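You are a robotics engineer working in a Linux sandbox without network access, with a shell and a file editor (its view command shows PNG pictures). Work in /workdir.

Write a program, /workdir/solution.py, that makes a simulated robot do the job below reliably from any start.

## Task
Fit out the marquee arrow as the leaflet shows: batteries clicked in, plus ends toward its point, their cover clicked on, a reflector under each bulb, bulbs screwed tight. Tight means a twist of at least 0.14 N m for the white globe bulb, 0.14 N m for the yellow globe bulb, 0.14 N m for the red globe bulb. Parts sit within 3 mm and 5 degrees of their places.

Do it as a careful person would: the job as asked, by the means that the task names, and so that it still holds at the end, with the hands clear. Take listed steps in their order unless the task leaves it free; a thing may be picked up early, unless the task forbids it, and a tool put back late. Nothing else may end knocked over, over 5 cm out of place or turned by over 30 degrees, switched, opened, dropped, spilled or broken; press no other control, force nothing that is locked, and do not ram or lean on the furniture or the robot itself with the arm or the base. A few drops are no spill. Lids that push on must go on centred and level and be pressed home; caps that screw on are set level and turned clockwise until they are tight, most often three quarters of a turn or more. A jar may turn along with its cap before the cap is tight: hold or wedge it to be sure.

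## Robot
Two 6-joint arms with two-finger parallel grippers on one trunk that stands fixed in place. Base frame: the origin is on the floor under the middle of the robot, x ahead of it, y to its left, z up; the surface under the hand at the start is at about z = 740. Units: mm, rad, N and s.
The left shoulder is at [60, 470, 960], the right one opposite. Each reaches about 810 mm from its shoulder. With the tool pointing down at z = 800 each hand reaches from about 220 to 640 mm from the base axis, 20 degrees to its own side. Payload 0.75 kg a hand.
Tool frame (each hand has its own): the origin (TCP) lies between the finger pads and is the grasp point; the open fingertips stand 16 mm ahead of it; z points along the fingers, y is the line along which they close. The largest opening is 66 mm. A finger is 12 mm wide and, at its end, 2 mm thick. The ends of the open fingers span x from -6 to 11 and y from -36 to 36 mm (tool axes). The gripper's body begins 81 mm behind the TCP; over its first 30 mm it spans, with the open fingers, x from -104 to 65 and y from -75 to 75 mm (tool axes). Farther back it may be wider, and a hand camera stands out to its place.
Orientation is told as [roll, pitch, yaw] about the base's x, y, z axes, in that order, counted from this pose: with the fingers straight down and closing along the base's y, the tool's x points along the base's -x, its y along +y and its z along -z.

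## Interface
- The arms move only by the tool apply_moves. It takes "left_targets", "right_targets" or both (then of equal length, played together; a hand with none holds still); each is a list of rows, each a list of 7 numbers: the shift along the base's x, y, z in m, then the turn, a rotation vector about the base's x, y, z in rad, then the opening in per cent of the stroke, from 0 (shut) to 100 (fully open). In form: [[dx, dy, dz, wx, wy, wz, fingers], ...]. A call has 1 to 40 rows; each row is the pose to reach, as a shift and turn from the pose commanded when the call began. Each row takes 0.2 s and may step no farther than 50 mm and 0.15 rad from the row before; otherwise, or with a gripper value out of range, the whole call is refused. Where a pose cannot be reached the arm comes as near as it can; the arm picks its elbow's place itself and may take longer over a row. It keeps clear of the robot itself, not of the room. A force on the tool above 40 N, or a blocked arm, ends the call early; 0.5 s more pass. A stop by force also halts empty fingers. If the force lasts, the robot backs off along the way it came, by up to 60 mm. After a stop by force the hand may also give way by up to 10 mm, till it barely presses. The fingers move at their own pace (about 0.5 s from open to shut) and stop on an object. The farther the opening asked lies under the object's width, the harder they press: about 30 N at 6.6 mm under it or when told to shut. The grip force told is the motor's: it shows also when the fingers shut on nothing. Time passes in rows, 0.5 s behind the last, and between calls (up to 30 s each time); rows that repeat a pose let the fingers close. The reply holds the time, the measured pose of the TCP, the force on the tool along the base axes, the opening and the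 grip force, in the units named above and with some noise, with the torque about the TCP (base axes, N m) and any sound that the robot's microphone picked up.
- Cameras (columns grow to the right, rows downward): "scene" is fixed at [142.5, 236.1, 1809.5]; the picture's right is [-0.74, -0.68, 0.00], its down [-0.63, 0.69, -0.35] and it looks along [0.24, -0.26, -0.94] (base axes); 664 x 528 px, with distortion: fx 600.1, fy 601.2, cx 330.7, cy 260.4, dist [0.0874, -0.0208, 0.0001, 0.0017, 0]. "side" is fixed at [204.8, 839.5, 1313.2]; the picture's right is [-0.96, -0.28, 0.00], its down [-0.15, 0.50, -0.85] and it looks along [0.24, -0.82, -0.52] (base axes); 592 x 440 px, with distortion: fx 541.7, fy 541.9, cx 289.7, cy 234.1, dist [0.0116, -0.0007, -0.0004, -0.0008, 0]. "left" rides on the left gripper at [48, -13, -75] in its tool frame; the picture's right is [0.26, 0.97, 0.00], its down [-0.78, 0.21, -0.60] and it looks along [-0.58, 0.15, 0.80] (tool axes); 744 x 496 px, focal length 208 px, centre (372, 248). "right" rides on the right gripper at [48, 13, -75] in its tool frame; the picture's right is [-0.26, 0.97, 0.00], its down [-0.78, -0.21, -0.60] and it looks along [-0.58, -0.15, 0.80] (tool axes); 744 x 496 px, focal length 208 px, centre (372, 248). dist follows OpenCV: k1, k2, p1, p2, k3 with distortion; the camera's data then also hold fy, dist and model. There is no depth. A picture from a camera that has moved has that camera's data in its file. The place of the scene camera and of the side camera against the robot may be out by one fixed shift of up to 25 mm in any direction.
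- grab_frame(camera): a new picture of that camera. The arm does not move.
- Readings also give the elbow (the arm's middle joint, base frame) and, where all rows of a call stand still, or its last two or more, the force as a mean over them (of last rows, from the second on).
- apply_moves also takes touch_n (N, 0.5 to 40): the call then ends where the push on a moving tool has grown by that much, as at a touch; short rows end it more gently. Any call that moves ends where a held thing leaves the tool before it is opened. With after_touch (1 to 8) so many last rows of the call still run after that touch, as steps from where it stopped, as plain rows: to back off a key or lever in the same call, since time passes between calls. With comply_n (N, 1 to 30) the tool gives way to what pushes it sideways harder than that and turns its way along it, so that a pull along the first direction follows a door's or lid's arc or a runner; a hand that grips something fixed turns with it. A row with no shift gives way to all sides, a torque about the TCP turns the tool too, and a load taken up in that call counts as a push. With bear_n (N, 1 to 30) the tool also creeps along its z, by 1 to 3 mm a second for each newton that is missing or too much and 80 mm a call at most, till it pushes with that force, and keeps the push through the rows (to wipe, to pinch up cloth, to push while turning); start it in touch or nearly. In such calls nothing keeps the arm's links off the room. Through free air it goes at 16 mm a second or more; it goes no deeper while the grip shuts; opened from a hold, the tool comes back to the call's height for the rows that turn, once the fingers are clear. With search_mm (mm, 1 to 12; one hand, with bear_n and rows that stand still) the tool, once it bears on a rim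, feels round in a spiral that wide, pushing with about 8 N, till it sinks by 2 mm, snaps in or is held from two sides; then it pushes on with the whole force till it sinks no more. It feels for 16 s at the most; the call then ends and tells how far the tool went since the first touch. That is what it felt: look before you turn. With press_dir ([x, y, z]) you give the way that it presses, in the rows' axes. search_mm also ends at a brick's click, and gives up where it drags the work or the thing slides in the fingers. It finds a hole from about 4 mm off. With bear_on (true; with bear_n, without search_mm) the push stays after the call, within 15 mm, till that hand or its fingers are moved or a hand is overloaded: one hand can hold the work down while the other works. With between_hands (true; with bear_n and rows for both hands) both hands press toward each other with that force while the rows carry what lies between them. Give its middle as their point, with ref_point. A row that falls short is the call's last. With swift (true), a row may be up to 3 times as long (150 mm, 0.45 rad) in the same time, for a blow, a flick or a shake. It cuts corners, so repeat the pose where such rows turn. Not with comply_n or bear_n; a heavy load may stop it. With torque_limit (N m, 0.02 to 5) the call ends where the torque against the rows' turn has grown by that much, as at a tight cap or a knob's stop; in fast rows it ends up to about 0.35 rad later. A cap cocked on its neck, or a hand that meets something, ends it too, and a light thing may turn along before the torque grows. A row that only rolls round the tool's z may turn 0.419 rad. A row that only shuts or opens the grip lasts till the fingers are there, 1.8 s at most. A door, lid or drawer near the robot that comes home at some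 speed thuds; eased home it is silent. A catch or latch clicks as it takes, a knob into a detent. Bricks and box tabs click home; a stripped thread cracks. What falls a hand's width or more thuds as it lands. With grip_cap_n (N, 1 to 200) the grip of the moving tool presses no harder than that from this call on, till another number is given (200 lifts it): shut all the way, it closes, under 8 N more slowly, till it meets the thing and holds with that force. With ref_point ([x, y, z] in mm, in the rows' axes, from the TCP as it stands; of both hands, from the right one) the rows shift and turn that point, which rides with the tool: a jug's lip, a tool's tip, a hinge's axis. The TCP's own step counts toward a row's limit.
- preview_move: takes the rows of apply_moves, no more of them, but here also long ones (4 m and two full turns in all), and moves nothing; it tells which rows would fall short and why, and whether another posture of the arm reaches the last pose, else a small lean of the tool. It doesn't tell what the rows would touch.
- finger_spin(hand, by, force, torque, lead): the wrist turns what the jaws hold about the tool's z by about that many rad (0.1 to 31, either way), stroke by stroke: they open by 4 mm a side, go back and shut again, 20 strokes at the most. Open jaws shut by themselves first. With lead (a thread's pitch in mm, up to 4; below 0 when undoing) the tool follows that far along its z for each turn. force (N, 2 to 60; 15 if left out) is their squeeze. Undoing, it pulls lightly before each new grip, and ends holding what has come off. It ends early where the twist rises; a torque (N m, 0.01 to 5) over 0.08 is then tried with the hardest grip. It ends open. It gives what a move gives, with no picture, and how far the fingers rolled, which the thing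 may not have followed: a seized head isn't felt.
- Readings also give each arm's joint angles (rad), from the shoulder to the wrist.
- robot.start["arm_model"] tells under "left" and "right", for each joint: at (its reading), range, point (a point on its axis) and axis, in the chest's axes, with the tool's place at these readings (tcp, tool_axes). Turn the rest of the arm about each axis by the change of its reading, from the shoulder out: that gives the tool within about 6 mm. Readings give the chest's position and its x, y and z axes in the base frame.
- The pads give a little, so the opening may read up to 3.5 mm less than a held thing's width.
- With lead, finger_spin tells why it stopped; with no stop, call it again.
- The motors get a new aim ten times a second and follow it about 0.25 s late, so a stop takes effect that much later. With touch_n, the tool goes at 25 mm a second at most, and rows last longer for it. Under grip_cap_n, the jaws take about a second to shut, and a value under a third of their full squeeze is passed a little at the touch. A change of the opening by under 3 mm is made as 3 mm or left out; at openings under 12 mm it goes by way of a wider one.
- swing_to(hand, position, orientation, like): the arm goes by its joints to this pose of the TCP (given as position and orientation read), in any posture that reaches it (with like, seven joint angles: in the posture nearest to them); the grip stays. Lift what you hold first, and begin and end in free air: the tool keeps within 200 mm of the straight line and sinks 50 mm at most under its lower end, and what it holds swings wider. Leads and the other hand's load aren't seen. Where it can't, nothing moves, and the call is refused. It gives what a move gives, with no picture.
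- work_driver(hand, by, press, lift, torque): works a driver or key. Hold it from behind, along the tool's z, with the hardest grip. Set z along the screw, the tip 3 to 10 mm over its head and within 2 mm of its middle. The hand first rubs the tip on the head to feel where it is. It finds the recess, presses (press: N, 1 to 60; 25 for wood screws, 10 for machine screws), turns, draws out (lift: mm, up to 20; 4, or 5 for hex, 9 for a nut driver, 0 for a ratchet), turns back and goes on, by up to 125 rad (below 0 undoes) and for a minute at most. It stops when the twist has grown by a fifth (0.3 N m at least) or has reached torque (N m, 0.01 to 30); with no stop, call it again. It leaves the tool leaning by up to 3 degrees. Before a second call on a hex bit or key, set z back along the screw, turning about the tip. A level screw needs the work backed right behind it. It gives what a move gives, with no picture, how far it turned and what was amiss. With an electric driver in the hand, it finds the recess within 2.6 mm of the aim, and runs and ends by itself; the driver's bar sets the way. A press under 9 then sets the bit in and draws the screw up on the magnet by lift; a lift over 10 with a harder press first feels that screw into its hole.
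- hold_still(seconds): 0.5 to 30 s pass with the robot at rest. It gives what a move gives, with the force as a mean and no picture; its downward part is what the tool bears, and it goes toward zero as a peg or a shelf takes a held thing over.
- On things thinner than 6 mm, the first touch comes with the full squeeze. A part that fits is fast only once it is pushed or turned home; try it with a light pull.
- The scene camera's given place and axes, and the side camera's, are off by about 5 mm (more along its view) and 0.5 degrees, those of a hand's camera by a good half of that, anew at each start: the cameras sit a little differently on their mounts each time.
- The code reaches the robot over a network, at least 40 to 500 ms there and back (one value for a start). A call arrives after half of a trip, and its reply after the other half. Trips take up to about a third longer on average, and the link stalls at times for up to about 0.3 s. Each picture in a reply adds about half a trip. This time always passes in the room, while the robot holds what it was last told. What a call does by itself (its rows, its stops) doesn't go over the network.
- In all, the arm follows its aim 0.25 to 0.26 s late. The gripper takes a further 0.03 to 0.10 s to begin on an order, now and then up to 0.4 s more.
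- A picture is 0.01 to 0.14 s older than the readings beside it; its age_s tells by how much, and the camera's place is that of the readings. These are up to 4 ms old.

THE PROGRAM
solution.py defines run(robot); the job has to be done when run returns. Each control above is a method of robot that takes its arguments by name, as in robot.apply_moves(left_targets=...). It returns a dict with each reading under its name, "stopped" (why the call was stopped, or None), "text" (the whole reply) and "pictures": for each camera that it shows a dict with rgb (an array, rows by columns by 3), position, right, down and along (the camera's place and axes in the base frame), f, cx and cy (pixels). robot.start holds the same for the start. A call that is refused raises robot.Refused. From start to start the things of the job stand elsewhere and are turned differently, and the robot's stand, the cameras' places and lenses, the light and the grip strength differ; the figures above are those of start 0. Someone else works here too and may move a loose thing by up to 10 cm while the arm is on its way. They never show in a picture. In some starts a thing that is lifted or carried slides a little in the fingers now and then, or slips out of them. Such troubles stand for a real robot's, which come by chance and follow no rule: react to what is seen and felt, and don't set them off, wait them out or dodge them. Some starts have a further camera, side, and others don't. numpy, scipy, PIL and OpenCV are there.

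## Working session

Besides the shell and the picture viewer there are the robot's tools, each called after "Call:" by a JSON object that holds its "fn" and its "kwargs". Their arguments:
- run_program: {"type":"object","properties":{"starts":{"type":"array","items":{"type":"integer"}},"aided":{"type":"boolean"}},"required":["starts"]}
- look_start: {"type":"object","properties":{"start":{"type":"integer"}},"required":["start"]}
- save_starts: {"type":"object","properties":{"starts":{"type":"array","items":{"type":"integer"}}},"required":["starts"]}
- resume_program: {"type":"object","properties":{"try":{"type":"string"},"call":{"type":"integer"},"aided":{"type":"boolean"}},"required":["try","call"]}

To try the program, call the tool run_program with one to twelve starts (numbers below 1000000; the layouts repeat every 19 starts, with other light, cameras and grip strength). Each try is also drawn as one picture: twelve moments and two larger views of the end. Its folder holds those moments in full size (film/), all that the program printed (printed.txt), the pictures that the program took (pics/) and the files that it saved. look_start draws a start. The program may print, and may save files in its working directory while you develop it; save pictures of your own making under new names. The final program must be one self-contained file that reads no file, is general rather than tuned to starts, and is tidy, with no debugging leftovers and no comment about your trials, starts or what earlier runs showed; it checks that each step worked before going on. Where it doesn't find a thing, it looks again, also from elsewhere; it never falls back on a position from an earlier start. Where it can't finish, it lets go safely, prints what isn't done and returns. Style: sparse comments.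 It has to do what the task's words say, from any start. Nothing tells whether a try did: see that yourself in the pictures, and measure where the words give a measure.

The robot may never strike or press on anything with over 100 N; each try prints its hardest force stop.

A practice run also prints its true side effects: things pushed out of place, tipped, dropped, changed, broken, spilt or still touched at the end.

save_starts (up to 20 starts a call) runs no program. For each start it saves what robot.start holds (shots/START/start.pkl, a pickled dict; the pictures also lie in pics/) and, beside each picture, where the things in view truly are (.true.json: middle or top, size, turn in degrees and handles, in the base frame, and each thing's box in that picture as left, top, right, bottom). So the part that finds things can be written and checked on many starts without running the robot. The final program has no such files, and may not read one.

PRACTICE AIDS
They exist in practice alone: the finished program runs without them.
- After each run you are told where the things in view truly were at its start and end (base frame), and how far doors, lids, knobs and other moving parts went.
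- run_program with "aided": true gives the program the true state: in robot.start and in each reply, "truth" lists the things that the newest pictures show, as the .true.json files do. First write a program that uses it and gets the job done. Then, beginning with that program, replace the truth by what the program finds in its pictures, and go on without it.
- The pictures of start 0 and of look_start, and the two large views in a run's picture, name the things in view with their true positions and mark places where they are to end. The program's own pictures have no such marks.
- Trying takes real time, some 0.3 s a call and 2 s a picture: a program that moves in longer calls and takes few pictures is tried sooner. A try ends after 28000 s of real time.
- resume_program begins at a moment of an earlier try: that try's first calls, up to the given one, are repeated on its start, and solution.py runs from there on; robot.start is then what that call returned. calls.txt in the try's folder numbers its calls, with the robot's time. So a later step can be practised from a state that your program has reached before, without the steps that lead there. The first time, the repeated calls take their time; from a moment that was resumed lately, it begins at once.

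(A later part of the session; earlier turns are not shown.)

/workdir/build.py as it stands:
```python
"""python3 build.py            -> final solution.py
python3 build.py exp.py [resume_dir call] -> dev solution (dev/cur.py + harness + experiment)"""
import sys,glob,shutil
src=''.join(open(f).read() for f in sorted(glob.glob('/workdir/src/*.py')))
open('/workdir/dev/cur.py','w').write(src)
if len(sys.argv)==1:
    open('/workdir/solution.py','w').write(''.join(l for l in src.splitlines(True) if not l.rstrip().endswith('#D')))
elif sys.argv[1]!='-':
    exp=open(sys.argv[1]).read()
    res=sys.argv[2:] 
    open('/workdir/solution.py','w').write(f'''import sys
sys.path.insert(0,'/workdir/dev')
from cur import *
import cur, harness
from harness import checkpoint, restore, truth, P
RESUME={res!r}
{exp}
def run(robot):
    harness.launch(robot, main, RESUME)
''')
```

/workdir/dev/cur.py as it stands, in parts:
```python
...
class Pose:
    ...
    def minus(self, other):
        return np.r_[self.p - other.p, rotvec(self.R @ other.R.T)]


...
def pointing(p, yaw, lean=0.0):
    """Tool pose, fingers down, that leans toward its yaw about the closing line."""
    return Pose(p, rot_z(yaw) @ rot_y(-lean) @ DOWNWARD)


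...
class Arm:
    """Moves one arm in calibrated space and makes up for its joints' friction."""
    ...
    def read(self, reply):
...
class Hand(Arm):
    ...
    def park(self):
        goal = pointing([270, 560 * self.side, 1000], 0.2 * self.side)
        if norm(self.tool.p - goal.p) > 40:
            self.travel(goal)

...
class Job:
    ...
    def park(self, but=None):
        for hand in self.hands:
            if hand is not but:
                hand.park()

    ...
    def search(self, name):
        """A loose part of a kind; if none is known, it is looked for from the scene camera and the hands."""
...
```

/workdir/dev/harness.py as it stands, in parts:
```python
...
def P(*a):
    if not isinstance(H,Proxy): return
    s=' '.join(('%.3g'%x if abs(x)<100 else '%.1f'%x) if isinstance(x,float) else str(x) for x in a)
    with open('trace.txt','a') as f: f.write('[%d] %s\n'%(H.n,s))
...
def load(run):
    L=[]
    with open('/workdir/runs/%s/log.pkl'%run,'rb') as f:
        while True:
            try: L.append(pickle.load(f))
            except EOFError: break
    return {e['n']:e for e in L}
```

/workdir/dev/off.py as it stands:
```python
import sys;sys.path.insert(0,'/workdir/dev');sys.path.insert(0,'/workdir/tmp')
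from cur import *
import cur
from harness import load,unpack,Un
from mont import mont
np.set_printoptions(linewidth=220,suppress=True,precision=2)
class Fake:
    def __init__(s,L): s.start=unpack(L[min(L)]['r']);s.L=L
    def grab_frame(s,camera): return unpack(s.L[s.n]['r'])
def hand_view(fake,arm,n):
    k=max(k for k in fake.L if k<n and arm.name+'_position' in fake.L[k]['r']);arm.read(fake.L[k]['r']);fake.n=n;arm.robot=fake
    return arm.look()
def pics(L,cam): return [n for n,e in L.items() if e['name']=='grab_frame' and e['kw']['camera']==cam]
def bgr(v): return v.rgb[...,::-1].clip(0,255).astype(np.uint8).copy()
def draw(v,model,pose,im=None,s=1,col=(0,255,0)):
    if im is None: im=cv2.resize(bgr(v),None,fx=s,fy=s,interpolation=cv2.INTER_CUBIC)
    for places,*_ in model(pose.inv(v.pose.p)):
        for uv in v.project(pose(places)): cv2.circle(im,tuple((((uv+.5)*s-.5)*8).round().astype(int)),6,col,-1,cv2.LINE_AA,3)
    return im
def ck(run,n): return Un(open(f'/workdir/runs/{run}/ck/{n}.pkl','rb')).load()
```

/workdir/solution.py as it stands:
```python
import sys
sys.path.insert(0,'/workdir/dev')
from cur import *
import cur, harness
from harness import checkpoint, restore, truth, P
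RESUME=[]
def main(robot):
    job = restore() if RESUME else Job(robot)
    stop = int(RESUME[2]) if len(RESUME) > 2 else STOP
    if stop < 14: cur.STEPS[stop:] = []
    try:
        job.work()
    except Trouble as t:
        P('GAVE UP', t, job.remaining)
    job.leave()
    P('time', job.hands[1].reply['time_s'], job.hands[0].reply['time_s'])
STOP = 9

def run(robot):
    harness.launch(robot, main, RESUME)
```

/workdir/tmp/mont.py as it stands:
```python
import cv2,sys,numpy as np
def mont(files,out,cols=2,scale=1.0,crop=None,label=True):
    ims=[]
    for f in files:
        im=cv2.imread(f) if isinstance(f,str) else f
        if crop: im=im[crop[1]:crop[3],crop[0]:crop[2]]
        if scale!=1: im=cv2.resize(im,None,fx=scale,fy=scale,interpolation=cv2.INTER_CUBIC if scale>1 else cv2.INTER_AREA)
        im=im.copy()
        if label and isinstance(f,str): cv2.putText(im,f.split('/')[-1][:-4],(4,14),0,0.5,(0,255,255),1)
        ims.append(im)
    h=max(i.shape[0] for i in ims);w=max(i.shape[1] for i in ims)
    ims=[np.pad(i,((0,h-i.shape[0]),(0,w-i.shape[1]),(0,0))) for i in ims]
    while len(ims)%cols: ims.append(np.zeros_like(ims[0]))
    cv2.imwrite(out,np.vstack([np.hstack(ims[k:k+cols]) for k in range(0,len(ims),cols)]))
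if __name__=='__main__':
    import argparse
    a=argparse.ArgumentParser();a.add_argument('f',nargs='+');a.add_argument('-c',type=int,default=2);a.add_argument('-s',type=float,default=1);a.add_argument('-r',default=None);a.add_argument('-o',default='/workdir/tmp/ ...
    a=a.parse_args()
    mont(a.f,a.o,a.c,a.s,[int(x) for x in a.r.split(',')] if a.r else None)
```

```bash
cd /workdir && W=150 ./trc 016_start4 | grep -v listed | tail -n +121 | grep -v '\] arrow' | cut -c1-150 | head -150
```

```text
[258] route [[374.52, 20.26, -0.47], [374.52, 20.26, -0.34]] left (array([-84.4 , 45.55, 25.]), 2.0000888986069337e-06) 1 3
[264] pinch 2.8 [-0.47 0.96 -0.66] TRUE [368, 18, 752] y-27 t0
[265] slid [374.8 21.45 -0.43] for [374.52 20.26 -0.43] [0.66 1.41 -0.2 0. 0. -0.] [7.1 -6.4 -6.4] [-0.11 0.03 -0.36] 3
[270] scene arrow (array([371.02, 22.25, -0.43]), 0.6699507389162561) had [374.8 21.45 -0.43] TRUE [365, 21, 752] y-25 t0
[272] inspect cover [328.14 -326.52 743.76] [-0.02 0. 1.] from [2.23 -0.93 -0.24] 0.95 57 TRUE [317, -327, 754] y-80 t0
[272] grasp [326.78 -321.73 770.14] slant 0.159 axis in hand [0.15 0. -0.99] True
[275] near [-0.38 -0.29 0.] 0.929 39
[281] gripped 10.8 25.6 [-0.46 -0.63 -0.22]
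[283] held [-0.4 -0.17 25.9] [0.14 0.01 -0.99] moved [-0.63 0.48 -0.63 4.94 9.45 -1.95] 0.892 33 False
[285] held [0.19 -0.41 26.08] [0.16 -0.01 -0.99] moved [0.6 -0.24 0.18 -12.25 -25.5 -13.1] 0.865 32 False
[287] held [0.33 -0.1 25.69] [0.16 0.01 -0.99] moved [0.13 0.31 -0.39 13.88 2.79 -1.01] 0.973 36 False
[292] peck 0 [-7.01 0.33 5.72] [7.86 0.31 -4.48] [-4.2 -8.5 5.6] 
[297] peck 1 [2. 1.24 6.36] [-0.92 1.32 -6.59] [-0.5 -0.3 4.7] 
[303] peck 2 [1.81 1.69 6.4] [-0.77 1.83 -6.57] [-1.6 -5.6 5.6] 
[305] held [-0.51 -0.02 28.78] [0.19 0. -0.98] moved [-0.84 0.09 3.09 -3.93 -34.97 12.13] 0.973 36 False
[310] peck 3 [-2.66 1.73 6.01] [3.8 1.78 -5.34] [2.6 5.3 5.9] 
[316] peck 4 [-0.5 2.42 5.59] [1.57 2.51 -5.34] [-3.4 -3.3 3.1] 
[322] peck 5 [-0.55 0.3 5.75] [1.66 0.33 -5.53] [-2.2 -4.1 5.] 
[324] held [-0.79 -0.06 28.79] [0.21 0.01 -0.98] moved [-0.28 -0.05 0.01 0.28 -14.41 7.4] 1 37 False
[329] peck 6 [-1.98 2.76 5.37] [3.05 2.84 -4.8] [1.7 5.4 5.7] 
[335] peck 7 [0.85 -0.71 5.12] [0.22 -0.65 -5.19] [-6.2 -10.4 4.9] 
[341] peck 8 [0.32 0.97 4.97] [0.69 0.98 -4.93] [-5.3 -12.2 3.] 
[343] held [-1.12 -0.07 28.73] [0.22 0. -0.97] moved [-0.33 -0. -0.06 -1.44 -18.34 -0.18] 0.946 35 False
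[348] peck 9 [-2.77 0.68 5.54] [3.95 0.73 -4.76] [0.9 1.6 6.5] 
[352] peck 10 [1.75 0.24 4.36] [-0.72 0.28 -4.64] [0.9 0.1 2.9] 
[353] press 4 [1.42 -2.43 3.72] [-2.3 -4.5 0.9] 
[354] press 8 [1.76 -2.13 2.64] [-1.8 -4.7 3.7] 
[355] press 12 [2.06 -2.32 1.43] [-3.7 -7.7 8.7] 
[356] press 16 [2.26 -2.33 1.03] [-3.2 -6.9 14.2] 
[357] > heard: snap
[357] press 20 [2.89 -2.07 0.01] [0.4 3.1 18.5] heard: snap
[361] seated cover 0 [1.62 -0.81 0.69 14.11 25.23 1.98] 0.881 37 TRUE [238, 79, 769] y155 t0
[361] checkpoint ('reflector', 0)
[364] inspect reflector [373.74 392.23 745.76] [0.01 -0.02 1.] from [1.88 -3.52 1.76] 0.87 47 TRUE [365, 392, 752] y90 t0
[364] grasp [375.11 389.63 769.71] slant 0.0187 axis in hand [-0. 0. -1.] True
[367] near [0.03 -0.26 -1.] 0.759 41
[370] gripped 47.4 13.2 [0.72 -0.92 -0.33]
[372] held [3.28 -0. 23.95] [0.01 -0. -1.] moved [-0.43 0.18 0.26 -0.63 -9.64 -0.01] 0.826 38 False
[374] held [3.04 0.08 24.31] [0.02 -0. -1.] moved [-0.24 0.09 0.37 -1.56 -2.96 -0.02] 0.587 27 False
[376] held [3.34 0.07 23.95] [0.01 -0. -1.] moved [0.31 -0.01 -0.37 -0.02 10.8 -0.] 0.652 30 False
[381] peck 0 [-0.63 1.22 12.29] [1.33 0.69 -12.27] [-1.7 0.9 1.3] 
[382] set [0.07 1.4 1.78] [-0.2 -0.6 1.9]
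[386] seated reflector 0 [0.17 0.22 0.04 8.32 2.16 0.04] 0.537 29 TRUE [302, 50, 753] y95 t0
[386] checkpoint ('reflector', 1)
[388] inspect reflector [373.52 313.77 744.8] [0. -0. 1.] from [1.65 -4.05 0.8] 0.833 45 TRUE [365, 314, 752] y90 t0
[388] grasp [375.94 312.87 768.79] slant 0.0035 axis in hand [-0. 0. -1.] True
[391] near [0.28 -0.23 -0.09] 0.815 44
[393] gripped 46.2 12.1 [-0.49 1.39 -1.56]
[395] held [1.42 0.07 22.66] [-0. -0. -1.] moved [-0.17 1.24 0.23 0.4 1.74 -0.01] 0.756 34 False
[397] held [0.34 0.06 23.12] [-0.01 0.01 -1.] moved [-1.08 -0.02 0.46 5.11 2.65 -0.02] 0.6 27 False
[399] held [0.55 0.07 23.03] [-0.01 0. -1.] moved [0.21 0.02 -0.09 -2.16 6.05 -0.13] 0.644 29 False
[404] peck 0 [0.19 -0.25 13.24] [-0.44 -0.14 -13.24] [-1.1 0.1 3.1] 
[405] set [0.34 -0.65 1.66] [0.6 -0.8 1.3]
[409] seated reflector 1 [-0.04 -0.69 -0.26 11.1 -2.65 -0.01] 0.648 35 TRUE [365, 19, 753] y52 t0
[409] checkpoint ('reflector', 2)
[411] inspect reflector [373.45 235.92 744.84] [-0. -0. 1.] from [1.59 0.02 0.84] 0.796 43 TRUE [364, 236, 752] y90 t0
[411] grasp [374.02 234.7 769.12] slant 0.148 axis in hand [-0.15 -0. -0.99] True
[414] near [0.17 -0.17 0.02] 0.704 38
[416] gripped 47.4 13.2 [-0.2 -0.23 -0.06]
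[418] held [5.33 -0.23 24.25] [-0.15 0.01 -0.99] moved [0.28 -0.33 0.51 -1.15 -2.72 0.17] 0.609 28 False
[420] held [5.47 -0.21 24.34] [-0.15 0.01 -0.99] moved [0.14 0.02 0.1 1.05 3.22 -0.15] 0.522 24 False
[422] held [5.44 -0.33 24.34] [-0.15 0.02 -0.99] moved [-0.03 -0.12 -0. 3.4 -1.46 -0.45] 0.457 21 False
[427] peck 0 [1.77 -0.29 18.31] [-4.36 -0.52 -17.87] [-4.5 5.8 6.] 
[433] peck 1 [0.86 -1.22 18.47] [-3.33 -1.17 -18.19] [2.5 -1.3 4.6] 
[439] peck 2 [1.6 -0.31 17.66] [-4.13 -0.6 -17.24] [-5. 4.2 5.6] 
[441] held [5.83 -0.17 24.45] [-0.19 0.01 -0.98] moved [0.39 0.16 0.11 -4.61 39.27 1.01] 0.457 21 False
[444] peck 3 [1.9 1.26 18.58] [-5.82 0.72 -17.78] [0.2 -1. 5.6] 
[450] peck 4 [1.01 -0.03 18.48] [-4.52 -0.19 -17.94] [0.2 1.5 6.7] 
[455] peck 5 [1.28 0.52 14.93] [-4.17 0.23 -14.4] [1.6 -0.7 2.2] 
[456] set [1.15 -0.21 2.54] [-0.1 -0.2 2.]
[460] seated reflector 2 [0.15 0. 0.54 14.57 -4.23 -0.01] 0.593 32 TRUE [433, 38, 753] y145 t0
[460] checkpoint ('reflector', 3)
[462] inspect reflector [467.57 271.56 744.69] [0.01 -0. 1.] from [-0.21 -2.3 0.69] 0.833 45 TRUE [459, 271, 752] y90 t0
[462] grasp [467.87 271.52 769.07] slant 0.289 axis in hand [-0.3 0. -0.96] True
[465] near [0.61 -0.32 -0.14] 0.778 42
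[470] gripped 46.5 12.1 [0.61 0.05 0.21]
[472] held [7.75 0.11 23.73] [-0.28 -0.01 -0.96] moved [-0.18 0.33 0.43 -3.72 -13.18 1.12] 0.8 36 False
[474] held [7.59 0.23 23.87] [-0.28 -0.01 -0.96] moved [-0.16 0.12 0.15 -3.58 -2.71 1.13] 0.467 21 False
[476] held [7.65 0.2 23.85] [-0.28 -0.01 -0.96] moved [0.06 -0.03 -0.03 -0.44 3.31 0.11] 0.467 21 False
[481] peck 0 [-0.33 0.22 14.1] [-3.62 -0.13 -13.63] [-0.7 2. 2.2] 
[482] set [0.06 0.99 1.44] [-2.7 5.5 2.]
[486] seated reflector 3 [-0.63 0.4 0.25 -9.96 7.18 0.03] 0.574 31 TRUE [395, -43, 753] y54 t0
[486] checkpoint ('reflector', 4)
[488] inspect reflector [506.32 343.32 744.94] [0.01 -0. 1.] from [-1.42 -2.47 0.94] 0.852 46 TRUE [498, 343, 752] y-150 t0
[488] grasp [508.96 342.36 768.9] slant 0.013 axis in hand [-0. -0. -1.] False
[491] near [0.18 0.16 -0.31] 0.852 46
[493] gripped 46.5 12.7 [0.75 0.63 0.26]
[495] held [2.44 0.01 24.75] [0. -0.01 -1.] moved [-0.57 0.87 0.49 -0.29 -2.82 0.04] 0.867 39 False
[495] put down [470.36 367.36 768.83] 2e-06 [-0. -0.01 1.] 63 9.01
[502] inspect reflector [467.1 368.81 744.76] [0.01 -0. 1.] from [-0.9 0.81 0.68] 0.815 44 TRUE [458, 368, 752] y-145 t0
[502] grasp [469.64 368.05 768.74] slant 0.00706 axis in hand [0. -0. -1.] False
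[505] near [-0.19 0.04 -0.33] 0.815 44
[509] gripped 46.2 10.1 [3.04 -0.99 2.25]
[511] held [4.57 -0.05 26.23] [-0. -0. -1.] moved [-1.46 -0.23 0.05 -0.22 -11.81 -0.] 0.891 41 False
[511] put down [448.43 366.87 770.27] 2e-06 [0. -0. 1.] 63 9.01
[518] inspect reflector [442.7 366.89 744.73] [-0. -0.01 1.] from [-1.3 -1.11 0.7] 0.926 50 TRUE [434, 367, 752] y-146 t0
[518] grasp [445.05 366.07 768.74] slant 0.00736 axis in hand [0. -0. -1.] False
[521] near [0.21 0.12 -0.01] 0.778 42
[527] gripped 46 10.4 [3.94 -1.5 3.21]
[529] held [6.35 -0.23 27.75] [-0.02 0.01 -1.] moved [-0.76 -0.56 0.65 0.33 -6.82 0.04] 0.87 40 False
[529] put down [446. 368.78 773.96] 0.15 [-0.13 -0.03 0.99] 9 0.301
[536] inspect reflector [441.85 367.32 743.68] [-0.12 -0.03 0.99] from [-2.15 -0.68 -1.89] 0.556 30 TRUE [431, 367, 752] y-117 t0
[536] grasp [442.55 366.31 767.46] slant 0.0484 axis in hand [0.15 -0. -0.99] False
[539] near [-2.02 -0.46 0.92] 0.407 22
[541] gripped 46.7 9.7 [-0.82 -0.06 -0.79]
[543] held [-1.28 -0.32 23.89] [0.04 0.03 -1.] moved [-0.59 -0.51 0.88 28.83 111.28 1.44] 0.667 30 False
[543] put down [442.84 368.64 768.42] 2e-06 [-0.03 0.03 1.] 63 9.09
[548] TROUBLE the reflector cannot be taken the right way round
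[548] checkpoint trouble
[551] scene arrow (array([370.4 , 21.4 , -0.43]), 0.581151832460733) had [372.88 20.85 -0.44] TRUE [363, 21, 752] y-25 t0
[553] inspect reflector [443.26 368.27 744.42] [0. -0. 1.] from [1.47 -3.5 0.42] 0.981 53 TRUE [434, 368, 752] y-127 t0
[553] grasp [447.83 366.6 767.3] slant 0.305 axis in hand [0.3 0. -0.96] True
[556] near [-0.36 0.03 -0.] 0.833 45
[558] gripped 45.8 12.5 [-1.63 0.35 -2.77]
[560] held [-3.56 -0.11 20.44] [0.31 -0.01 -0.95] moved [-0.55 -0.31 0.29 -6.8 -12.53 -2.13] 0.867 39 False
[562] held [-3.39 -0.24 20.09] [0.31 -0.01 -0.95] moved [0.17 -0.14 -0.35 -2.5 -6.43 -0.69] 0.511 23 False
[564] held [-3.41 -0.09 20.38] [0.29 -0.01 -0.96] moved [-0.03 0.16 0.29 0.96 19.32 0.32] 0.444 20 False
[567] peck 0 [-0.77 -0.33 11.7] [3.02 0.67 -11.31] [-2. 3.2 1.5] 
[568] set [-1.04 0.71 0.43] [-1.2 3.1 5.3]
[572] seated reflector 4 [-0.31 -0.38 1. 7.25 -19.03 -0.03] 0.259 14 TRUE [464, -26, 753] y9 t0
[572] TROUBLE the reflector is not in its seat
[572] checkpoint trouble
[575] scene arrow (array([370.36, 21.32, -0.43]), 0.5418848167539267) had [372.75 20.83 -0.44] TRUE [363, 21, 752] y-25 t0
[575] TROUBLE a reflector cannot be gripped
[575] checkpoint trouble
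[576] scene arrow (array([370.44, 21.25, -0.43]), 0.5418848167539267) had [370.36 21.32 -0.43] TRUE [363, 21, 752] y-25 t0
[577] scene arrow (array([369.78, 21.76, -0.43]), 0.5968586387434555) had [370.44 21.25 -0.43] TRUE [363, 21, 752] y-25 t0
[577] TROUBLE a reflector cannot be gripped
[577] checkpoint trouble
[578] scene arrow (array([369.48, 21.94, -0.43]), 0.5968586387434555) had [369.78 21.76 -0.43] TRUE [363, 21, 752] y-25 t0
[578] TROUBLE a reflector cannot be gripped
[578] checkpoint trouble
[579] scene arrow (array([371.62, 20.6 , -0.43]), 0.56282722513089) had [369.48 21.94 -0.43] TRUE [363, 21, 752] y-25 t0
[580] scene arrow (array([371.92, 20.56, -0.43]), 0.5785340314136126) had [371.62 20.6 -0.43] TRUE [363, 21, 752] y-25 t0
[584] inspect reflector [377.68 14.93 735.66] [0. -0. 1.] from [0.99 12.95 -4.34] 0.204 11 TRUE [365, 19, 753] y52 t0
[584] TROUBLE the reflector is not where it was seen
[584] checkpoint trouble
[584] GAVE UP it failed six times [('reflector', 4)]
[585] time 584.8 898.4
[585] end; real 898 s cpu 94 s
```

```bash
cd /workdir && W=170 ./trc 016_start1 | grep -E 'route|pinch|slid|TROUB|stopped|seated|peck|set '
```

```text
[50] peck 0 [-0.93 -0.38 6.09] [0.23 -0.42 -6.15] [-2.3 2.3 4.1] 
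[59] seated battery 0 [-0.43 0.82 0.27 32.78 -1.48 -1.5] 0.837 41 TRUE [452, 158, 756] y-93 t0
[80] peck 0 [1.07 0.79 10.3] [-1.62 0.9 -10.22] [-3.9 1.8 5.1] 
[86] peck 1 [-0.53 -0.67 6.37] [0.2 -0.66 -6.39] [0. 1.9 1.9] 
[96] seated battery 1 [-0.44 0.52 1.05 2.4 -0.11 -5.09] 0.767 33 TRUE [467, 157, 757] y-93 t2
[115] peck 0 [-1.91 0.47 8.59] [2.44 0.49 -8.45] [0.9 1.2 5.8] 
[120] stopped: stopped in row 2 (left hand): the held thing left the tool; the commanded pose is now the measured one
[123] seated battery 2 [0.42 0.27 0.47 26.64 -1.14 5.28] 0.771 27 TRUE [432, 159, 756] y-92 t2
[123] route [[447.84, 16.48, -1.61], [387.84, 26.48, -0.3]] left (array([-188.65, 29.9 , 25.]), 2.0000888986069337e-06) 22 25
[128] pinch 2.9 [-0.84 -0.58 1.14] TRUE [445, 20, 752] y-92 t0
[129] slid [388.3 21.42 -0.49] for [395.04 25.28 -0.46] [-3.98 -0.15 2.44 0. -0. -0.02] [-1.3 3.4 -1.9] [-0.06 -0.09 -0.48] 5.4
[153] peck 0 [4.06 2.3 5.29] [-4.31 2.43 -5.03] [4.2 -1.6 9.4] 
[159] peck 1 [-2. -1.76 0.71] [1.92 -1.8 -0.82] [-5.2 -11.7 1.1] 
[168] seated cover 0 [-0.07 0.08 1.04 12.09 14.37 -12.86] 0.788 41 TRUE [251, 82, 769] y139 t0
[189] peck 0 [0.58 0.19 14.61] [-0.66 0.58 -14.59] [1. -0.8 2.5] 
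[190] set [0.68 -0.83 3.35] [0.3 -1.2 2.]
[194] seated reflector 0 [-0.16 0.69 -0.77 13.75 -3.39 0.02] 0.574 31 TRUE [304, 37, 753] y80 t0
[213] peck 0 [-0.77 -0.25 14.63] [1.2 -0.36 -14.6] [-1.1 2.6 2.5] 
[214] set [-0.47 0.49 3.16] [1.2 -1.3 1.8]
[218] seated reflector 1 [-0.48 0.73 -0.54 8.08 -3.44 -0.] 0.63 34 TRUE [357, -8, 753] y48 t0
[237] peck 0 [-0.49 0.27 12.71] [-2. 0.93 -12.53] [-3.8 4.4 2.7] 
[238] set [-0.04 0.51 2.54] [-0.4 0.4 1.7]
[242] seated reflector 2 [0.49 0.91 -0.2 8.29 -7.49 0.02] 0.593 32 TRUE [429, -10, 753] y122 t0
[264] peck 0 [1. -0.29 15.62] [-5.57 0.36 -14.63] [1.1 -1.4 1.9] 
[270] peck 1 [2.83 -0.09 19.14] [-8.1 1.34 -17.52] [-3.9 6.5 3.5] 
[273] peck 2 [0.76 -0.23 14.52] [-5.02 0.25 -13.64] [2.2 -1.5 1.4] 
[274] set [-0.22 -0.7 3.08] [-1.7 3. 1.6]
[278] seated reflector 3 [-0.51 0.13 -0.54 -8.16 4.31 0.01] 0.574 31 TRUE [370, -78, 753] y38 t0
[278] route [[360.17, -11.47, -0.71], [390.17, 28.53, -1.63]] left (array([-188.65, -37.2 , 24.1]), 0.5000000000036611) 18 18
[287] pinch 0 [29.53 -67.03 28.6] TRUE [357, -8, 752] y-40 t0
[288] TROUBLE the fingers missed the wall
[291] route [[359.73, -11.44, -0.71], [389.73, 28.56, -1.63]] left (array([-188.65, 34.49, 24.9]), 0.3000000000064664) 18 18
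[299] stopped: stopped in row 18 (left hand): the force on the tool passed its limit at 40 N (the readings are from after the stop); the commanded pose is now the measure
[299] TROUBLE stopped in row 18 (left hand): the force on the tool passed its limit at 40 N (the readings are from after the stop); the commanded pose is now the measured
[301] stopped: stopped in row 5 (left hand): the force on the tool passed its limit at 40 N (the readings are from after the stop); the commanded pose is now the measured
[301] TROUBLE stopped in row 5 (left hand): the force on the tool passed its limit at 40 N (the readings are from after the stop); the commanded pose is now the measured 
[305] route [[374.94, -51.67, -0.71], [394.94, -1.67, -1.1], [394.94, 28.33, -1.63]] left (array([-84.4 , -45.55, 25.]), 2.0000888986069337e-06) 15 20
[314] pinch 0 [43.27 -25.18 -0.83] TRUE [369, -50, 752] y-41 t0
[315] TROUBLE the fingers missed the wall
[318] route [[371.55, -54.55, -0.71], [371.55, -14.55, -0.84], [391.55, 25.45, -1.63]] left (array([-188.65, 34.49, 24.9]), 0.3000000000064664) 21 21
[319] stopped: stopped in row 3 (left hand): the force on the tool passed its limit at 40 N (the readings are from after the stop); the commanded pose is now the measured
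[319] TROUBLE stopped in row 3 (left hand): the force on the tool passed its limit at 40 N (the readings are from after the stop); the commanded pose is now the measured 
[326] TROUBLE the reflector is not where it was seen
```

```bash
cd /workdir && cat > tmp/a.py <<'E'
from off import *
L=load('016_start1');F=Fake(L);arm=Arm(F,'left')
for n in list(range(279,288))+list(range(292,302)):
    e=L[n]
    if e['name']!='apply_moves' or 'left_targets' not in e['kw']: continue
    r=e['r'];arm.read(r)
    print(n,len(e['kw']['left_targets']),np.array(e['kw']['left_targets'][-1][:3])*1e3,'->',r['left_position'],'q',arm.q,'rq',np.array(r['left_joint angles']).round(2),'F',r['left_wrist_force'],[l[:200] for l in r['text'].split('\n') if not l.startswith(('left','right','chest','time'))])
print(arm.chain.limits.T)
E
./py tmp/a.py; W=150 ./trc 016_start1 | awk -F'[][]' '$2>=113 && $2<=168' | grep -v 'arrow \['
```

```text
279 16 [-183.23  166.47  -11.47] -> [237.3, 51.9, 807.1] q [-1.32  0.67  1.49  0.37  1.18  0.64] rq [ 1.32  0.67  0.    1.49 -0.36  1.18 -0.64] F [2.6, -8.0, -2.8] []
281 4 [-33.7   33.26 -25.83] -> [231.4, 52.3, 805.0] q [-1.33  0.66  1.5   0.37  1.18  0.64] rq [ 1.33  0.66  0.    1.5  -0.37  1.18 -0.64] F [0.4, -4.0, -0.2] []
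282 8 [-16.63  20.4  -18.69] -> [232.8, 48.1, 802.1] q [-1.33  0.66  1.51  0.37  1.14  0.62] rq [ 1.33  0.66  0.    1.51 -0.37  1.14 -0.62] F [2.7, -4.6, 0.1] []
283 9 [-13.42  18.49  -6.24] -> [232.4, 43.2, 800.9] q [-1.33  0.66  1.52  0.37  1.11  0.61] rq [ 1.33  0.66  0.    1.52 -0.37  1.11 -0.61] F [5.1, -8.6, 1.0] []
284 10 [-11.18  18.26  -2.92] -> [232.8, 35.1, 799.0] q [-1.32  0.66  1.52  0.36  1.07  0.59] rq [ 1.32  0.66  0.    1.52 -0.36  1.07 -0.59] F [3.8, -3.7, -1.1] []
285 10 [-10.44  20.57   1.31] -> [232.7, 26.6, 797.5] q [-1.32  0.66  1.52  0.35  1.02  0.57] rq [ 1.32  0.66  0.    1.52 -0.35  1.02 -0.57] F [3.8, -1.8, -0.4] []
286 11 [-8.61 23.47  8.01] -> [232.6, 26.6, 797.6] q [-1.32  0.66  1.52  0.35  1.02  0.57] rq [ 1.32  0.66  0.    1.52 -0.35  1.02 -0.57] F [4.2, -1.2, -0.4] []
287 2 [0. 0. 0.] -> [225.0, 23.6, 797.0] q [-1.34  0.66  1.52  0.34  1.02  0.56] rq [ 1.34  0.66  0.    1.52 -0.34  1.02 -0.56] F [2.2, -4.5, -2.3] []
292 34 [ -39.41 -125.39  -68.85] -> [272.2, 28.4, 793.4] q [-1.29  0.66  1.57  0.54  0.9   0.65] rq [ 1.29  0.66  0.    1.57 -0.54  0.9  -0.65] F [-2.3, 13.9, 14.4] []
294 35 [ 65.19 -60.16  -2.69] -> [272.4, 28.0, 793.6] q [-1.29  0.66  1.57  0.54  0.9   0.64] rq [ 1.29  0.66  0.    1.57 -0.54  0.9  -0.64] F [-1.6, 8.4, 14.5] []
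295 36 [ 39.03  60.81 -43.87] -> [272.4, 27.9, 793.6] q [-1.29  0.66  1.57  0.54  0.9   0.64] rq [ 1.29  0.66  0.    1.57 -0.54  0.9  -0.64] F [-0.6, 7.4, 13.9] []
296 36 [-81.32  23.66 -90.95] -> [275.2, 18.3, 790.3] q [-1.31  0.74  1.44  0.55  1.03  0.8 ] rq [ 1.31  0.74  0.    1.44 -0.55  1.03 -0.8 ] F [-0.8, 9.1, 5.2] []
297 40 [ -55.68 -177.6  -114.68] -> [304.0, -9.0, 775.5] q [-1.22  0.9   1.14  0.36  1.16  1.41] rq [ 1.22  0.9   0.    1.13 -0.36  1.16 -1.41] F [-0.7, 6.2, 15.1] []
298 4 [-0.13 -8.94  1.1 ] -> [303.7, -9.2, 775.6] q [-1.22  0.91  1.12  0.36  1.18  1.37] rq [ 1.22  0.91  0.    1.12 -0.36  1.18 -1.37] F [-6.1, 22.2, 14.3] []
299 40 [ 139.08 -240.47  -67.84] -> [345.3, -65.7, 764.3] q [-1.17  1.01  0.97  0.35  0.97  1.57] rq [ 1.17  1.01  0.    0.97 -0.35  0.96 -1.57] F [-3.9, 7.7, 1.0] ['stops so far: 1, the hardest at 40 N', 'stopped in row 18 (left hand): the force on the tool passed its limit at 40 N (the readings are from after the stop); the commanded pose is now the measured one']
300 2 [-7.53 31.39 -2.89] -> [337.7, -46.0, 763.7] q [-1.18  0.99  1.    0.34  1.05  1.61] rq [ 1.18  0.99  0.    1.   -0.34  1.05 -1.61] F [5.5, -15.0, -2.8] ['stops so far: 1, the hardest at 40 N']
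301 40 [  30.78   92.12 -316.14] -> [338.9, -43.7, 763.2] q [-1.18  1.04  0.9   0.35  1.16  1.59] rq [ 1.18  1.04  0.    0.9  -0.35  1.16 -1.59] F [4.7, -10.3, 2.2] ['stops so far: 2, the hardest at 40 N', 'stopped in row 5 (left hand): the force on the tool passed its limit at 40 N (the readings are from after the stop); the commanded pose is now the measured one']
[[-3.05 -1.82  0.03 -3.05 -1.83 -3.05]
 [ 3.05  1.22  3.11  3.05  2.2   3.05]]
[113] held [3.88 -0.09 16.22] [-1. -0. -0.06] moved [-0.24 0.05 0.38 0.06 -5.56 -0.83] 0.581 18 False
[115] peck 0 [-1.91 0.47 8.59] [2.44 0.49 -8.45] [0.9 1.2 5.8] 
[116] press 4 [0.55 1.89 8.49] [-1.7 2.7 2.3] 
[117] press 8 [0.77 1.85 7.5] [-1.1 2.8 5.6] 
[118] press 12 [0.75 1.81 7.19] [1.6 -0.2 9.7] 
[119] > heard: snap
[119] press 16 [-0.05 1.63 3.4] [0.9 -0.1 7.8] heard: snap
[120] stopped: stopped in row 2 (left hand): the held thing left the tool; the commanded pose is now the measured one
[123] seated battery 2 [0.42 0.27 0.47 26.64 -1.14 5.28] 0.771 27 TRUE [432, 159, 756] y-92 t2
[123] checkpoint ('cover', 0)
[123] route [[447.84, 16.48, -1.61], [387.84, 26.48, -0.3]] left (array([-188.65, 29.9 , 25.]), 2.0000888986069337e-06) 22 25
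[128] pinch 2.9 [-0.84 -0.58 1.14] TRUE [445, 20, 752] y-92 t0
[129] slid [388.3 21.42 -0.49] for [395.04 25.28 -0.46] [-3.98 -0.15 2.44 0. -0. -0.02] [-1.3 3.4 -1.9] [-0.06 -0.09 -0.48] 5.4
[134] scene arrow (array([360.2 , -10.66, -0.71]), 0.8325123152709359) had [388.3 21.42 -0.49] TRUE [357, -7, 752] y-40 t0
[136] inspect cover [301.85 -308.21 743.6] [-0.01 0.01 1.] from [-2.36 -4.7 -0.4] 0.967 58 TRUE [301, -305, 754] y-90 t0
[136] grasp [301.75 -303.16 769.97] slant 0.161 axis in hand [0.15 0. -0.99] True
[139] near [0.08 0.05 0.11] 0.81 34
[142] gripped 11 24 [0.46 0.43 -0.67]
[144] held [0.92 0.06 26.57] [0.14 0. -0.99] moved [-0.34 -0.41 0.34 0.34 1.22 -2.42] 0.892 33 False
[146] held [5.39 0.14 32.77] [-0.06 0. -1.] moved [4.47 0.08 6.2 3.28 201.09 -10.49] 0.775 31 True
[148] held [5.42 0.03 32.31] [-0.06 -0. -1.] moved [0.03 -0.11 -0.46 -6.56 2.52 -7.91] 0.8 32 False
[153] peck 0 [4.06 2.3 5.29] [-4.31 2.43 -5.03] [4.2 -1.6 9.4] 
[159] peck 1 [-2. -1.76 0.71] [1.92 -1.8 -0.82] [-5.2 -11.7 1.1] 
[160] press 4 [-2.66 0.08 0.31] [-1.8 -11.5 1.6] 
[161] press 8 [-2.5 0.44 -0.] [0. -3.6 6.1] 
[162] press 12 [-2.43 0.53 -0.11] [-1.4 -7.4 10.6] 
[163] press 16 [-2.28 0.69 -0.33] [3.4 6.2 17.] 
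[164] > heard: snap
[164] press 20 [-2.35 0.62 -1.54] [-1.8 -7.3 18.] heard: snap
[168] seated cover 0 [-0.07 0.08 1.04 12.09 14.37 -12.86] 0.788 41 TRUE [251, 82, 769] y139 t0
[168] checkpoint ('reflector', 0)
```

View /workdir/runs/016_start1/film.png

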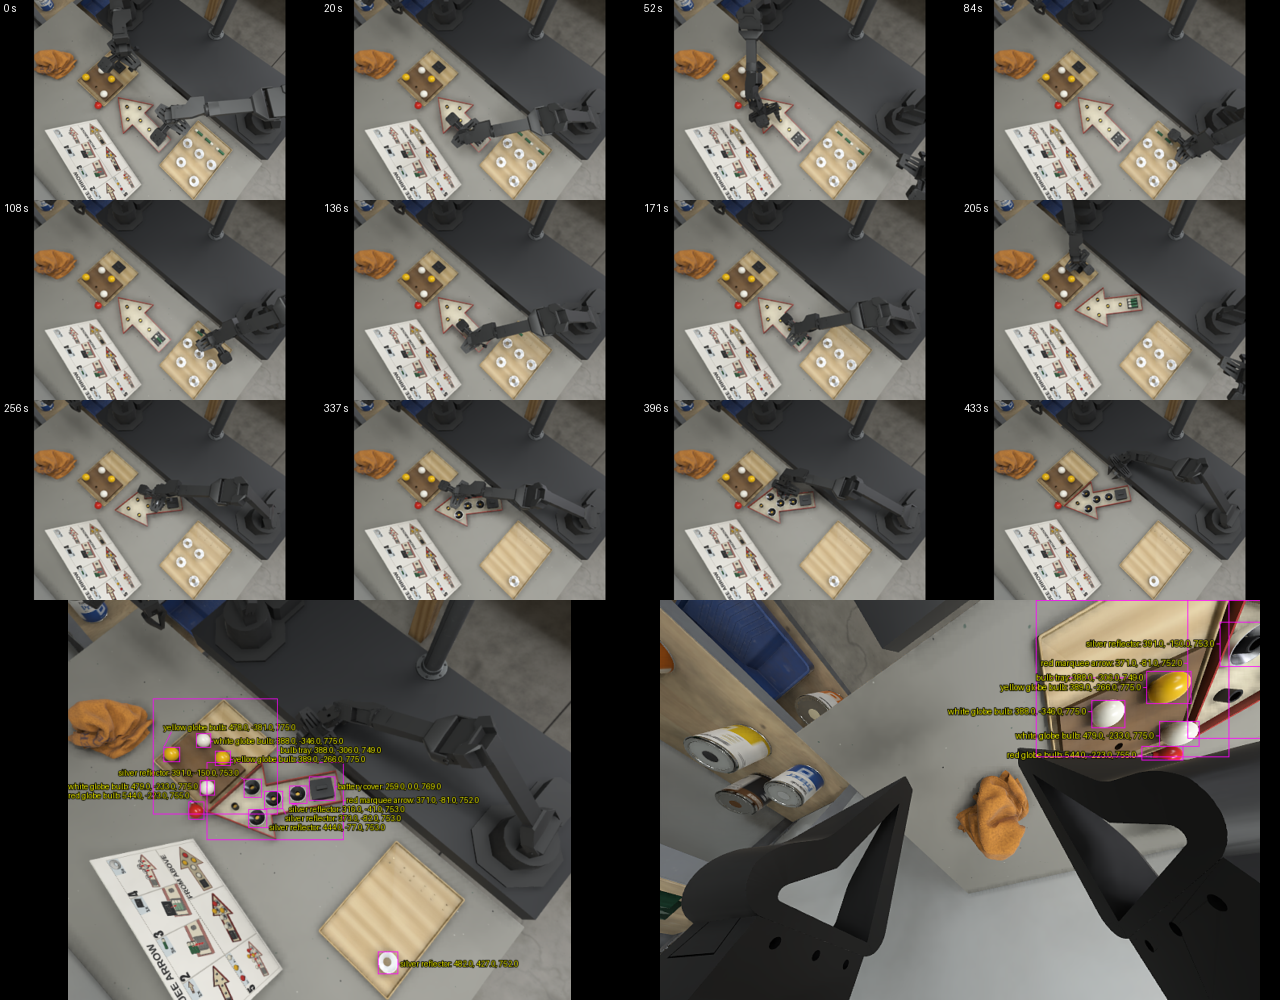

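```bash
cd /workdir && cat > dev/e8.py <<'E'
import re
def main(robot):
    J=Job(robot);J.park();L,R=J.hands
    def probe(arm,a,b,yaw,lean,n=30):
        rows=[]
        for t in np.linspace(0,1,n):
            T=pointing(np.array(a)+t*(np.array(b)-a),yaw,lean);c=T.minus(arm.command);rows.append([*(c[:3]/1e3),*c[3:],100])
        r=robot.preview_move(**{arm.name+'_targets':rows})
        return r
    r=probe(L,[350,100,770],[60,100,770],-0.9,0);P({k:v for k,v in r.items() if k!='pictures'})
    for a,b,yaw,lean in [([350,0,770],[60,0,770],-0.9,0),([350,200,770],[60,200,770],-0.9,0),([350,100,770],[60,100,770],1.6,0),([350,100,770],[60,100,770],-2.5,0),([350,100,850],[60,100,850],-0.9,0),([350,100,770],[60,100,770],-0.7,0.5)]:
        r=probe(L,a,b,yaw,lean);P(a,yaw,lean,r['text'][:700])
E
python3 build.py dev/e8.py
```

```text
(no output)
```

Call:
{"fn": "run_program", "kwargs": {"starts": [1], "aided": true}}

```text
start 1: the program ran to its end; ended at 8 s after 9 calls; force stops 0; side effects: none; picture: runs/017_start1/film.png
truly, at the start (base frame, mm): red marquee arrow middle [446.0, 20.0, 752.0], turned -93.0 degrees; silver reflector middle [363.0, 443.0, 752.0], turned 90.0 degrees; silver reflector middle [363.0, 365.0, 752.0], turned 90.0 degrees; silver reflector middle [363.0, 287.0, 752.0], turned 90.0 degrees; silver reflector middle [482.0, 427.0, 752.0], turned -34.0 degrees; silver reflector middle [458.0, 323.0, 752.0], turned 90.0 degrees; green battery middle [278.0, 435.0, 751.0], turned -90.0 degrees; green battery middle [278.0, 365.0, 751.0], turned 90.0 degrees; green battery middle [278.0, 295.0, 751.0], turned -90.0 degrees; battery cover middle [301.0, -305.0, 754.0], turned -90.0 degrees; white globe bulb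 middle [388.0, -345.0, 775.0], turned 90.0 degrees; white globe bulb middle [478.0, -231.0, 775.0], turned 90.0 degrees; yellow globe bulb middle [478.0, -379.0, 775.0], turned 90.0 degrees; yellow globe bulb middle [388.0, -265.0, 775.0], turned 90.0 degrees; red globe bulb middle [543.0, -223.0, 755.0], turned 168.0 degrees; reflector tray middle [388.0, 365.0, 746.0], turned -90.0 degrees
truly, at the end (base frame, mm): red marquee arrow middle [446.0, 20.0, 752.0], turned -93.0 degrees; silver reflector middle [363.0, 443.0, 752.0], turned 90.0 degrees; silver reflector middle [363.0, 365.0, 752.0], turned 90.0 degrees; silver reflector middle [363.0, 287.0, 752.0], turned 90.0 degrees; silver reflector middle [482.0, 427.0, 752.0], turned -34.0 degrees; silver reflector middle [458.0, 323.0, 752.0], turned 90.0 degrees; green battery middle [278.0, 435.0, 751.0], turned -90.0 degrees; green battery middle [278.0, 365.0, 751.0], turned 90.0 degrees; green battery middle [278.0, 295.0, 751.0], turned -90.0 degrees; battery cover middle [301.0, -305.0, 754.0], turned -90.0 degrees; white globe bulb middle [388.0, -345.0, 775.0], turned 90.0 degrees; white globe bulb middle [478.0, -231.0, 775.0], turned 90.0 degrees; yellow globe bulb middle [478.0, -379.0, 775.0], turned 90.0 degrees; yellow globe bulb middle [388.0, -265.0, 775.0], turned 90.0 degrees; red globe bulb middle [543.0, -223.0, 755.0], turned 168.0 degrees; reflector tray middle [388.0, 365.0, 746.0], turned -90.0 degrees
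```

```bash
cd /workdir && W=900 ./trc 017 | grep -v '^\[[0-9]*\] >' | head -30
```

```text
[3] {'stopped': None, 'text': "left hand would fall short: row 13, 14, 15, 16, 17, 18, 19, 20, 21, 22, 23, 24, 25, 26, 27, 28, 29, 30 (row 13: the arm would meet the robot's body; short by 11.0 mm and 0.0 rad; no clear posture reaches the last pose from here)", 'left hand would fall short': "row 13, 14, 15, 16, 17, 18, 19, 20, 21, 22, 23, 24, 25, 26, 27, 28, 29, 30 (row 13: the arm would meet the robot's body; short by 11.0 mm and 0.0 rad; no clear posture reaches the last pose from here)", 'truth': [{'name': 'red marquee arrow', 'centre': [446, 20, 752], 'size': [380, 230, 25], 'yaw': -93, 'tilt': 0, 'foot_top_z': [740, 765]}, {'name': 'silver reflector', 'centre': [363, 443, 752], 'size': [48, 48, 16], 'yaw': 90, 'tilt': 0, 'foot_top_z': [744, 760]}, {'name': 'silver reflector', 'centre': [363, 365, 752], 'size': [48, 48, 16], 'yaw': 90, 'tilt': 0, 'foot_top_z': [744, 760]}, {'name': '
[4] [350, 0, 770] -0.9 0 left hand would fall short: row 13, 14, 15, 16, 17, 18, 19, 20, 21, 22, 23, 24, 25, 26, 27, 28, 29, 30 (row 13: the arm would meet the robot's body; short by 11.0 mm and 0.0 rad; no clear posture reaches the last pose from here)
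[5] [350, 200, 770] -0.9 0 left hand would fall short: row 13, 14, 15, 16, 17, 18, 19, 20, 21, 22, 23, 24, 25, 26, 27, 28, 29, 30 (row 13: the arm would meet the robot's body; short by 11.0 mm and 0.0 rad; no clear posture reaches the last pose from here)
[6] [350, 100, 770] 1.6 0 left hand would fall short: row 13, 14, 15, 16, 17, 18, 19, 20, 21, 22, 23, 24, 25, 26, 27, 28, 29, 30 (row 13: the arm would meet the robot's body; short by 8.0 mm and 0.0 rad; no clear posture reaches the last pose from here)
[7] [350, 100, 770] -2.5 0 left hand would fall short: row 13, 14, 15, 16, 17, 18, 19, 20, 21, 22, 23, 24, 25, 26, 27, 28, 29, 30 (row 13: the arm would meet the robot's body; short by 4.0 mm and 0.0 rad; no clear posture reaches the last pose from here)
[8] [350, 100, 850] -0.9 0 every row is in reach
[9] [350, 100, 770] -0.7 0.5 left hand would fall short: row 10, 11, 12, 13, 14, 15, 16, 17, 18, 19, 20, 21, 22, 23, 24, 25, 26, 27, 28, 29, 30 (row 10: the arm would meet the robot's body; short by 4.0 mm and 0.0 rad; no clear posture reaches the last pose from here)
[9] end; real 7 s cpu 1 s
```

```bash
cd /workdir && cat > dev/e8.py <<'E'
import re
def main(robot):
    J=Job(robot);J.park();L,R=J.hands
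    def probe(arm,a,b,yaw,lean,n=40,op=100):
        rows=[];ps=[]
        for t in np.linspace(0,1,n):
            T=pointing(np.array(a)+t*(np.array(b)-a),yaw,lean);c=T.minus(arm.command);rows.append([*(c[:3]/1e3),*c[3:],op]);ps.append(T.p)
        r=robot.preview_move(**{arm.name+'_targets':rows})
        m=re.search(r'\(row (\d+): (.*?); short by ([\d.]+)',r['text'])
        return (ps[int(m[1])-1].round().tolist(),m[2][-12:],m[3]) if m else 'ok'
    for yaw,lean in ((0,0),(1.57,0),(-2.4,0),(-0.7,0.3),(-0.7,0.5),(2.2,-0.5),(0,0.6)):
        P('yaw',yaw,'lean',lean)
        P(' down',[probe(L,[x,100,840],[x,100,762],yaw,lean) for x in (150,200,220,240)])
        P(' in',[probe(L,[340,100,z],[184,100,z],yaw,lean) for z in (755,765,780,795)])
    P('shut',[probe(L,[340,100,z],[184,100,z],0,0,op=10) for z in (755,765,780,795)])
    P('right',[probe(R,[340,y,765],[184,y,765],0,0) for y in (50,-100,-300,-500)])
E
python3 build.py dev/e8.py
```

```text
(no output)
```

Call:
{"fn": "run_program", "kwargs": {"starts": [17]}}

```text
start 17: the program ran to its end; ended at 22 s after 66 calls; force stops 0; side effects: none; picture: runs/018_start17/film.png
truly, at the start (base frame, mm): red marquee arrow middle [429.0, 44.0, 752.0], turned -90.0 degrees; silver reflector middle [375.0, 462.0, 752.0], turned 87.0 degrees; silver reflector middle [371.0, 384.0, 752.0], turned 87.0 degrees; silver reflector middle [367.0, 306.0, 752.0], turned 87.0 degrees; silver reflector middle [468.0, 421.0, 752.0], turned 87.0 degrees; silver reflector middle [464.0, 337.0, 752.0], turned 87.0 degrees; green battery middle [290.0, 458.0, 751.0], turned -93.0 degrees; green battery middle [286.0, 388.0, 751.0], turned 87.0 degrees; green battery middle [283.0, 318.0, 751.0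], turned -93.0 degrees; battery cover middle [325.0, -304.0, 754.0], turned -86.0 degrees; white globe bulb middle [415.0, -338.0, 775.0], turned 93.0 degrees; white globe bulb middle [362.0, -289.0, 766.0], turned -8.0 degrees; yellow globe bulb middle [507.0, -367.0, 775.0], turned 93.0 degrees; yellow globe bulb middle [411.0, -259.0, 775.0], turned 93.0 degrees; red globe bulb middle [537.0, -273.0, 773.0], turned -113.0 degrees; reflector tray middle [396.0, 383.0, 746.0], turned -93.0 degrees
truly, at the end (base frame, mm): red marquee arrow middle [429.0, 44.0, 752.0], turned -90.0 degrees; silver reflector middle [375.0, 462.0, 752.0], turned 87.0 degrees; silver reflector middle [371.0, 384.0, 752.0], turned 87.0 degrees; silver reflector middle [367.0, 306.0, 752.0], turned 87.0 degrees; silver reflector middle [468.0, 421.0, 752.0], turned 87.0 degrees; silver reflector middle [464.0, 337.0, 752.0], turned 87.0 degrees; green battery middle [290.0, 458.0, 751.0], turned -93.0 degrees; green battery middle [286.0, 388.0, 751.0], turned 87.0 degrees; green battery middle [283.0, 318.0, 751.0], turned -93.0 degrees; battery cover middle [325.0, -304.0, 754.0], turned -86.0 degrees; white globe bulb middle [415.0, -338.0, 775.0], turned 93.0 degrees; white globe bulb middle [362.0, -289.0, 766.0], turned -8.0 degrees; yellow globe bulb middle [507.0, -367.0, 775.0], turned 93.0 degrees; yellow globe bulb middle [411.0, -259.0, 775.0], turned 93.0 degrees; red globe bulb middle [537.0, -273.0, 773.0], turned -113.0 degrees; reflector tray middle [396.0, 383.0, 746.0], turned -93.0 degrees
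```

```bash
cd /workdir && W=900 ./trc 018 | grep -v '^\[[0-9]*\] >' | sed "s/\"robot's body\", //g" | head -30
```

```text
[2] yaw 0 lean 0
[6] down [([150, 100, 840], '24.0'), ([200, 100, 784], '3.0'), 'ok', 'ok']
[10] in [([228, 100, 755], '6.0'), ([200, 100, 765], '6.0'), ([200, 100, 780], '5.0'), ([192, 100, 795], '4.0')]
[10] yaw 1.57 lean 0
[14] down [([150, 100, 840], '24.0'), ([200, 100, 840], '23.0'), ([220, 100, 820], '5.0'), 'ok']
[18] in [([248, 100, 755], '4.0'), ([232, 100, 765], '5.0'), ([232, 100, 780], '4.0'), ([228, 100, 795], '5.0')]
[18] yaw -2.4 lean 0
[22] down [([150, 100, 840], '16.0'), ([200, 100, 840], '15.0'), ([220, 100, 808], '4.0'), 'ok']
[26] in [([236, 100, 755], '4.0'), ([232, 100, 765], '5.0'), ([232, 100, 780], '4.0'), ([224, 100, 795], '6.0')]
[26] yaw -0.7 lean 0.3
[30] down [([150, 100, 840], '30.0'), ([200, 100, 840], '19.0'), ([220, 100, 816], '5.0'), ([240, 100, 792], '5.0')]
[34] in [([252, 100, 755], '3.0'), ([248, 100, 765], '6.0'), ([244, 100, 780], '3.0'), ([236, 100, 795], '6.0')]
[34] yaw -0.7 lean 0.5
[38] down [([150, 100, 840], '30.0'), ([200, 100, 840], '11.0'), ([220, 100, 822], '4.0'), ([240, 100, 802], '4.0')]
[42] in [([264, 100, 755], '5.0'), ([260, 100, 765], '5.0'), ([260, 100, 780], '4.0'), ([248, 100, 795], '5.0')]
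[42] yaw 2.2 lean -0.5
[46] down [([150, 100, 840], 'he shoulder)', '94.0'), ([200, 100, 840], 'he shoulder)', '67.0'), ([220, 100, 840], 'he shoulder)', '56.0'), ([240, 100, 840], 'he shoulder)', '46.0')]
[50] in [([300, 100, 755], 'he shoulder)', '6.0'), ([304, 100, 765], 'he shoulder)', '6.0'), ([308, 100, 780], 'he shoulder)', '6.0'), ([312, 100, 795], 'he shoulder)', '6.0')]
[50] yaw 0 lean 0.6
[54] down [([150, 100, 840], '32.0'), ([200, 100, 818], '4.0'), ([220, 100, 804], '5.0'), ([240, 100, 798], '5.0')]
[58] in [([272, 100, 755], '6.0'), ([272, 100, 765], '6.0'), ([272, 100, 780], '6.0'), ([272, 100, 795], '6.0')]
[62] shut [([228, 100, 755], '6.0'), ([200, 100, 765], '6.0'), ([200, 100, 780], '5.0'), ([192, 100, 795], '4.0')]
[66] right [([200, 50, 765], '7.0'), ([200, -100, 765], '7.0'), ([200, -300, 765], '7.0'), ([232, -500, 765], '5.0')]
[66] end; real 39 s cpu 1 s
```

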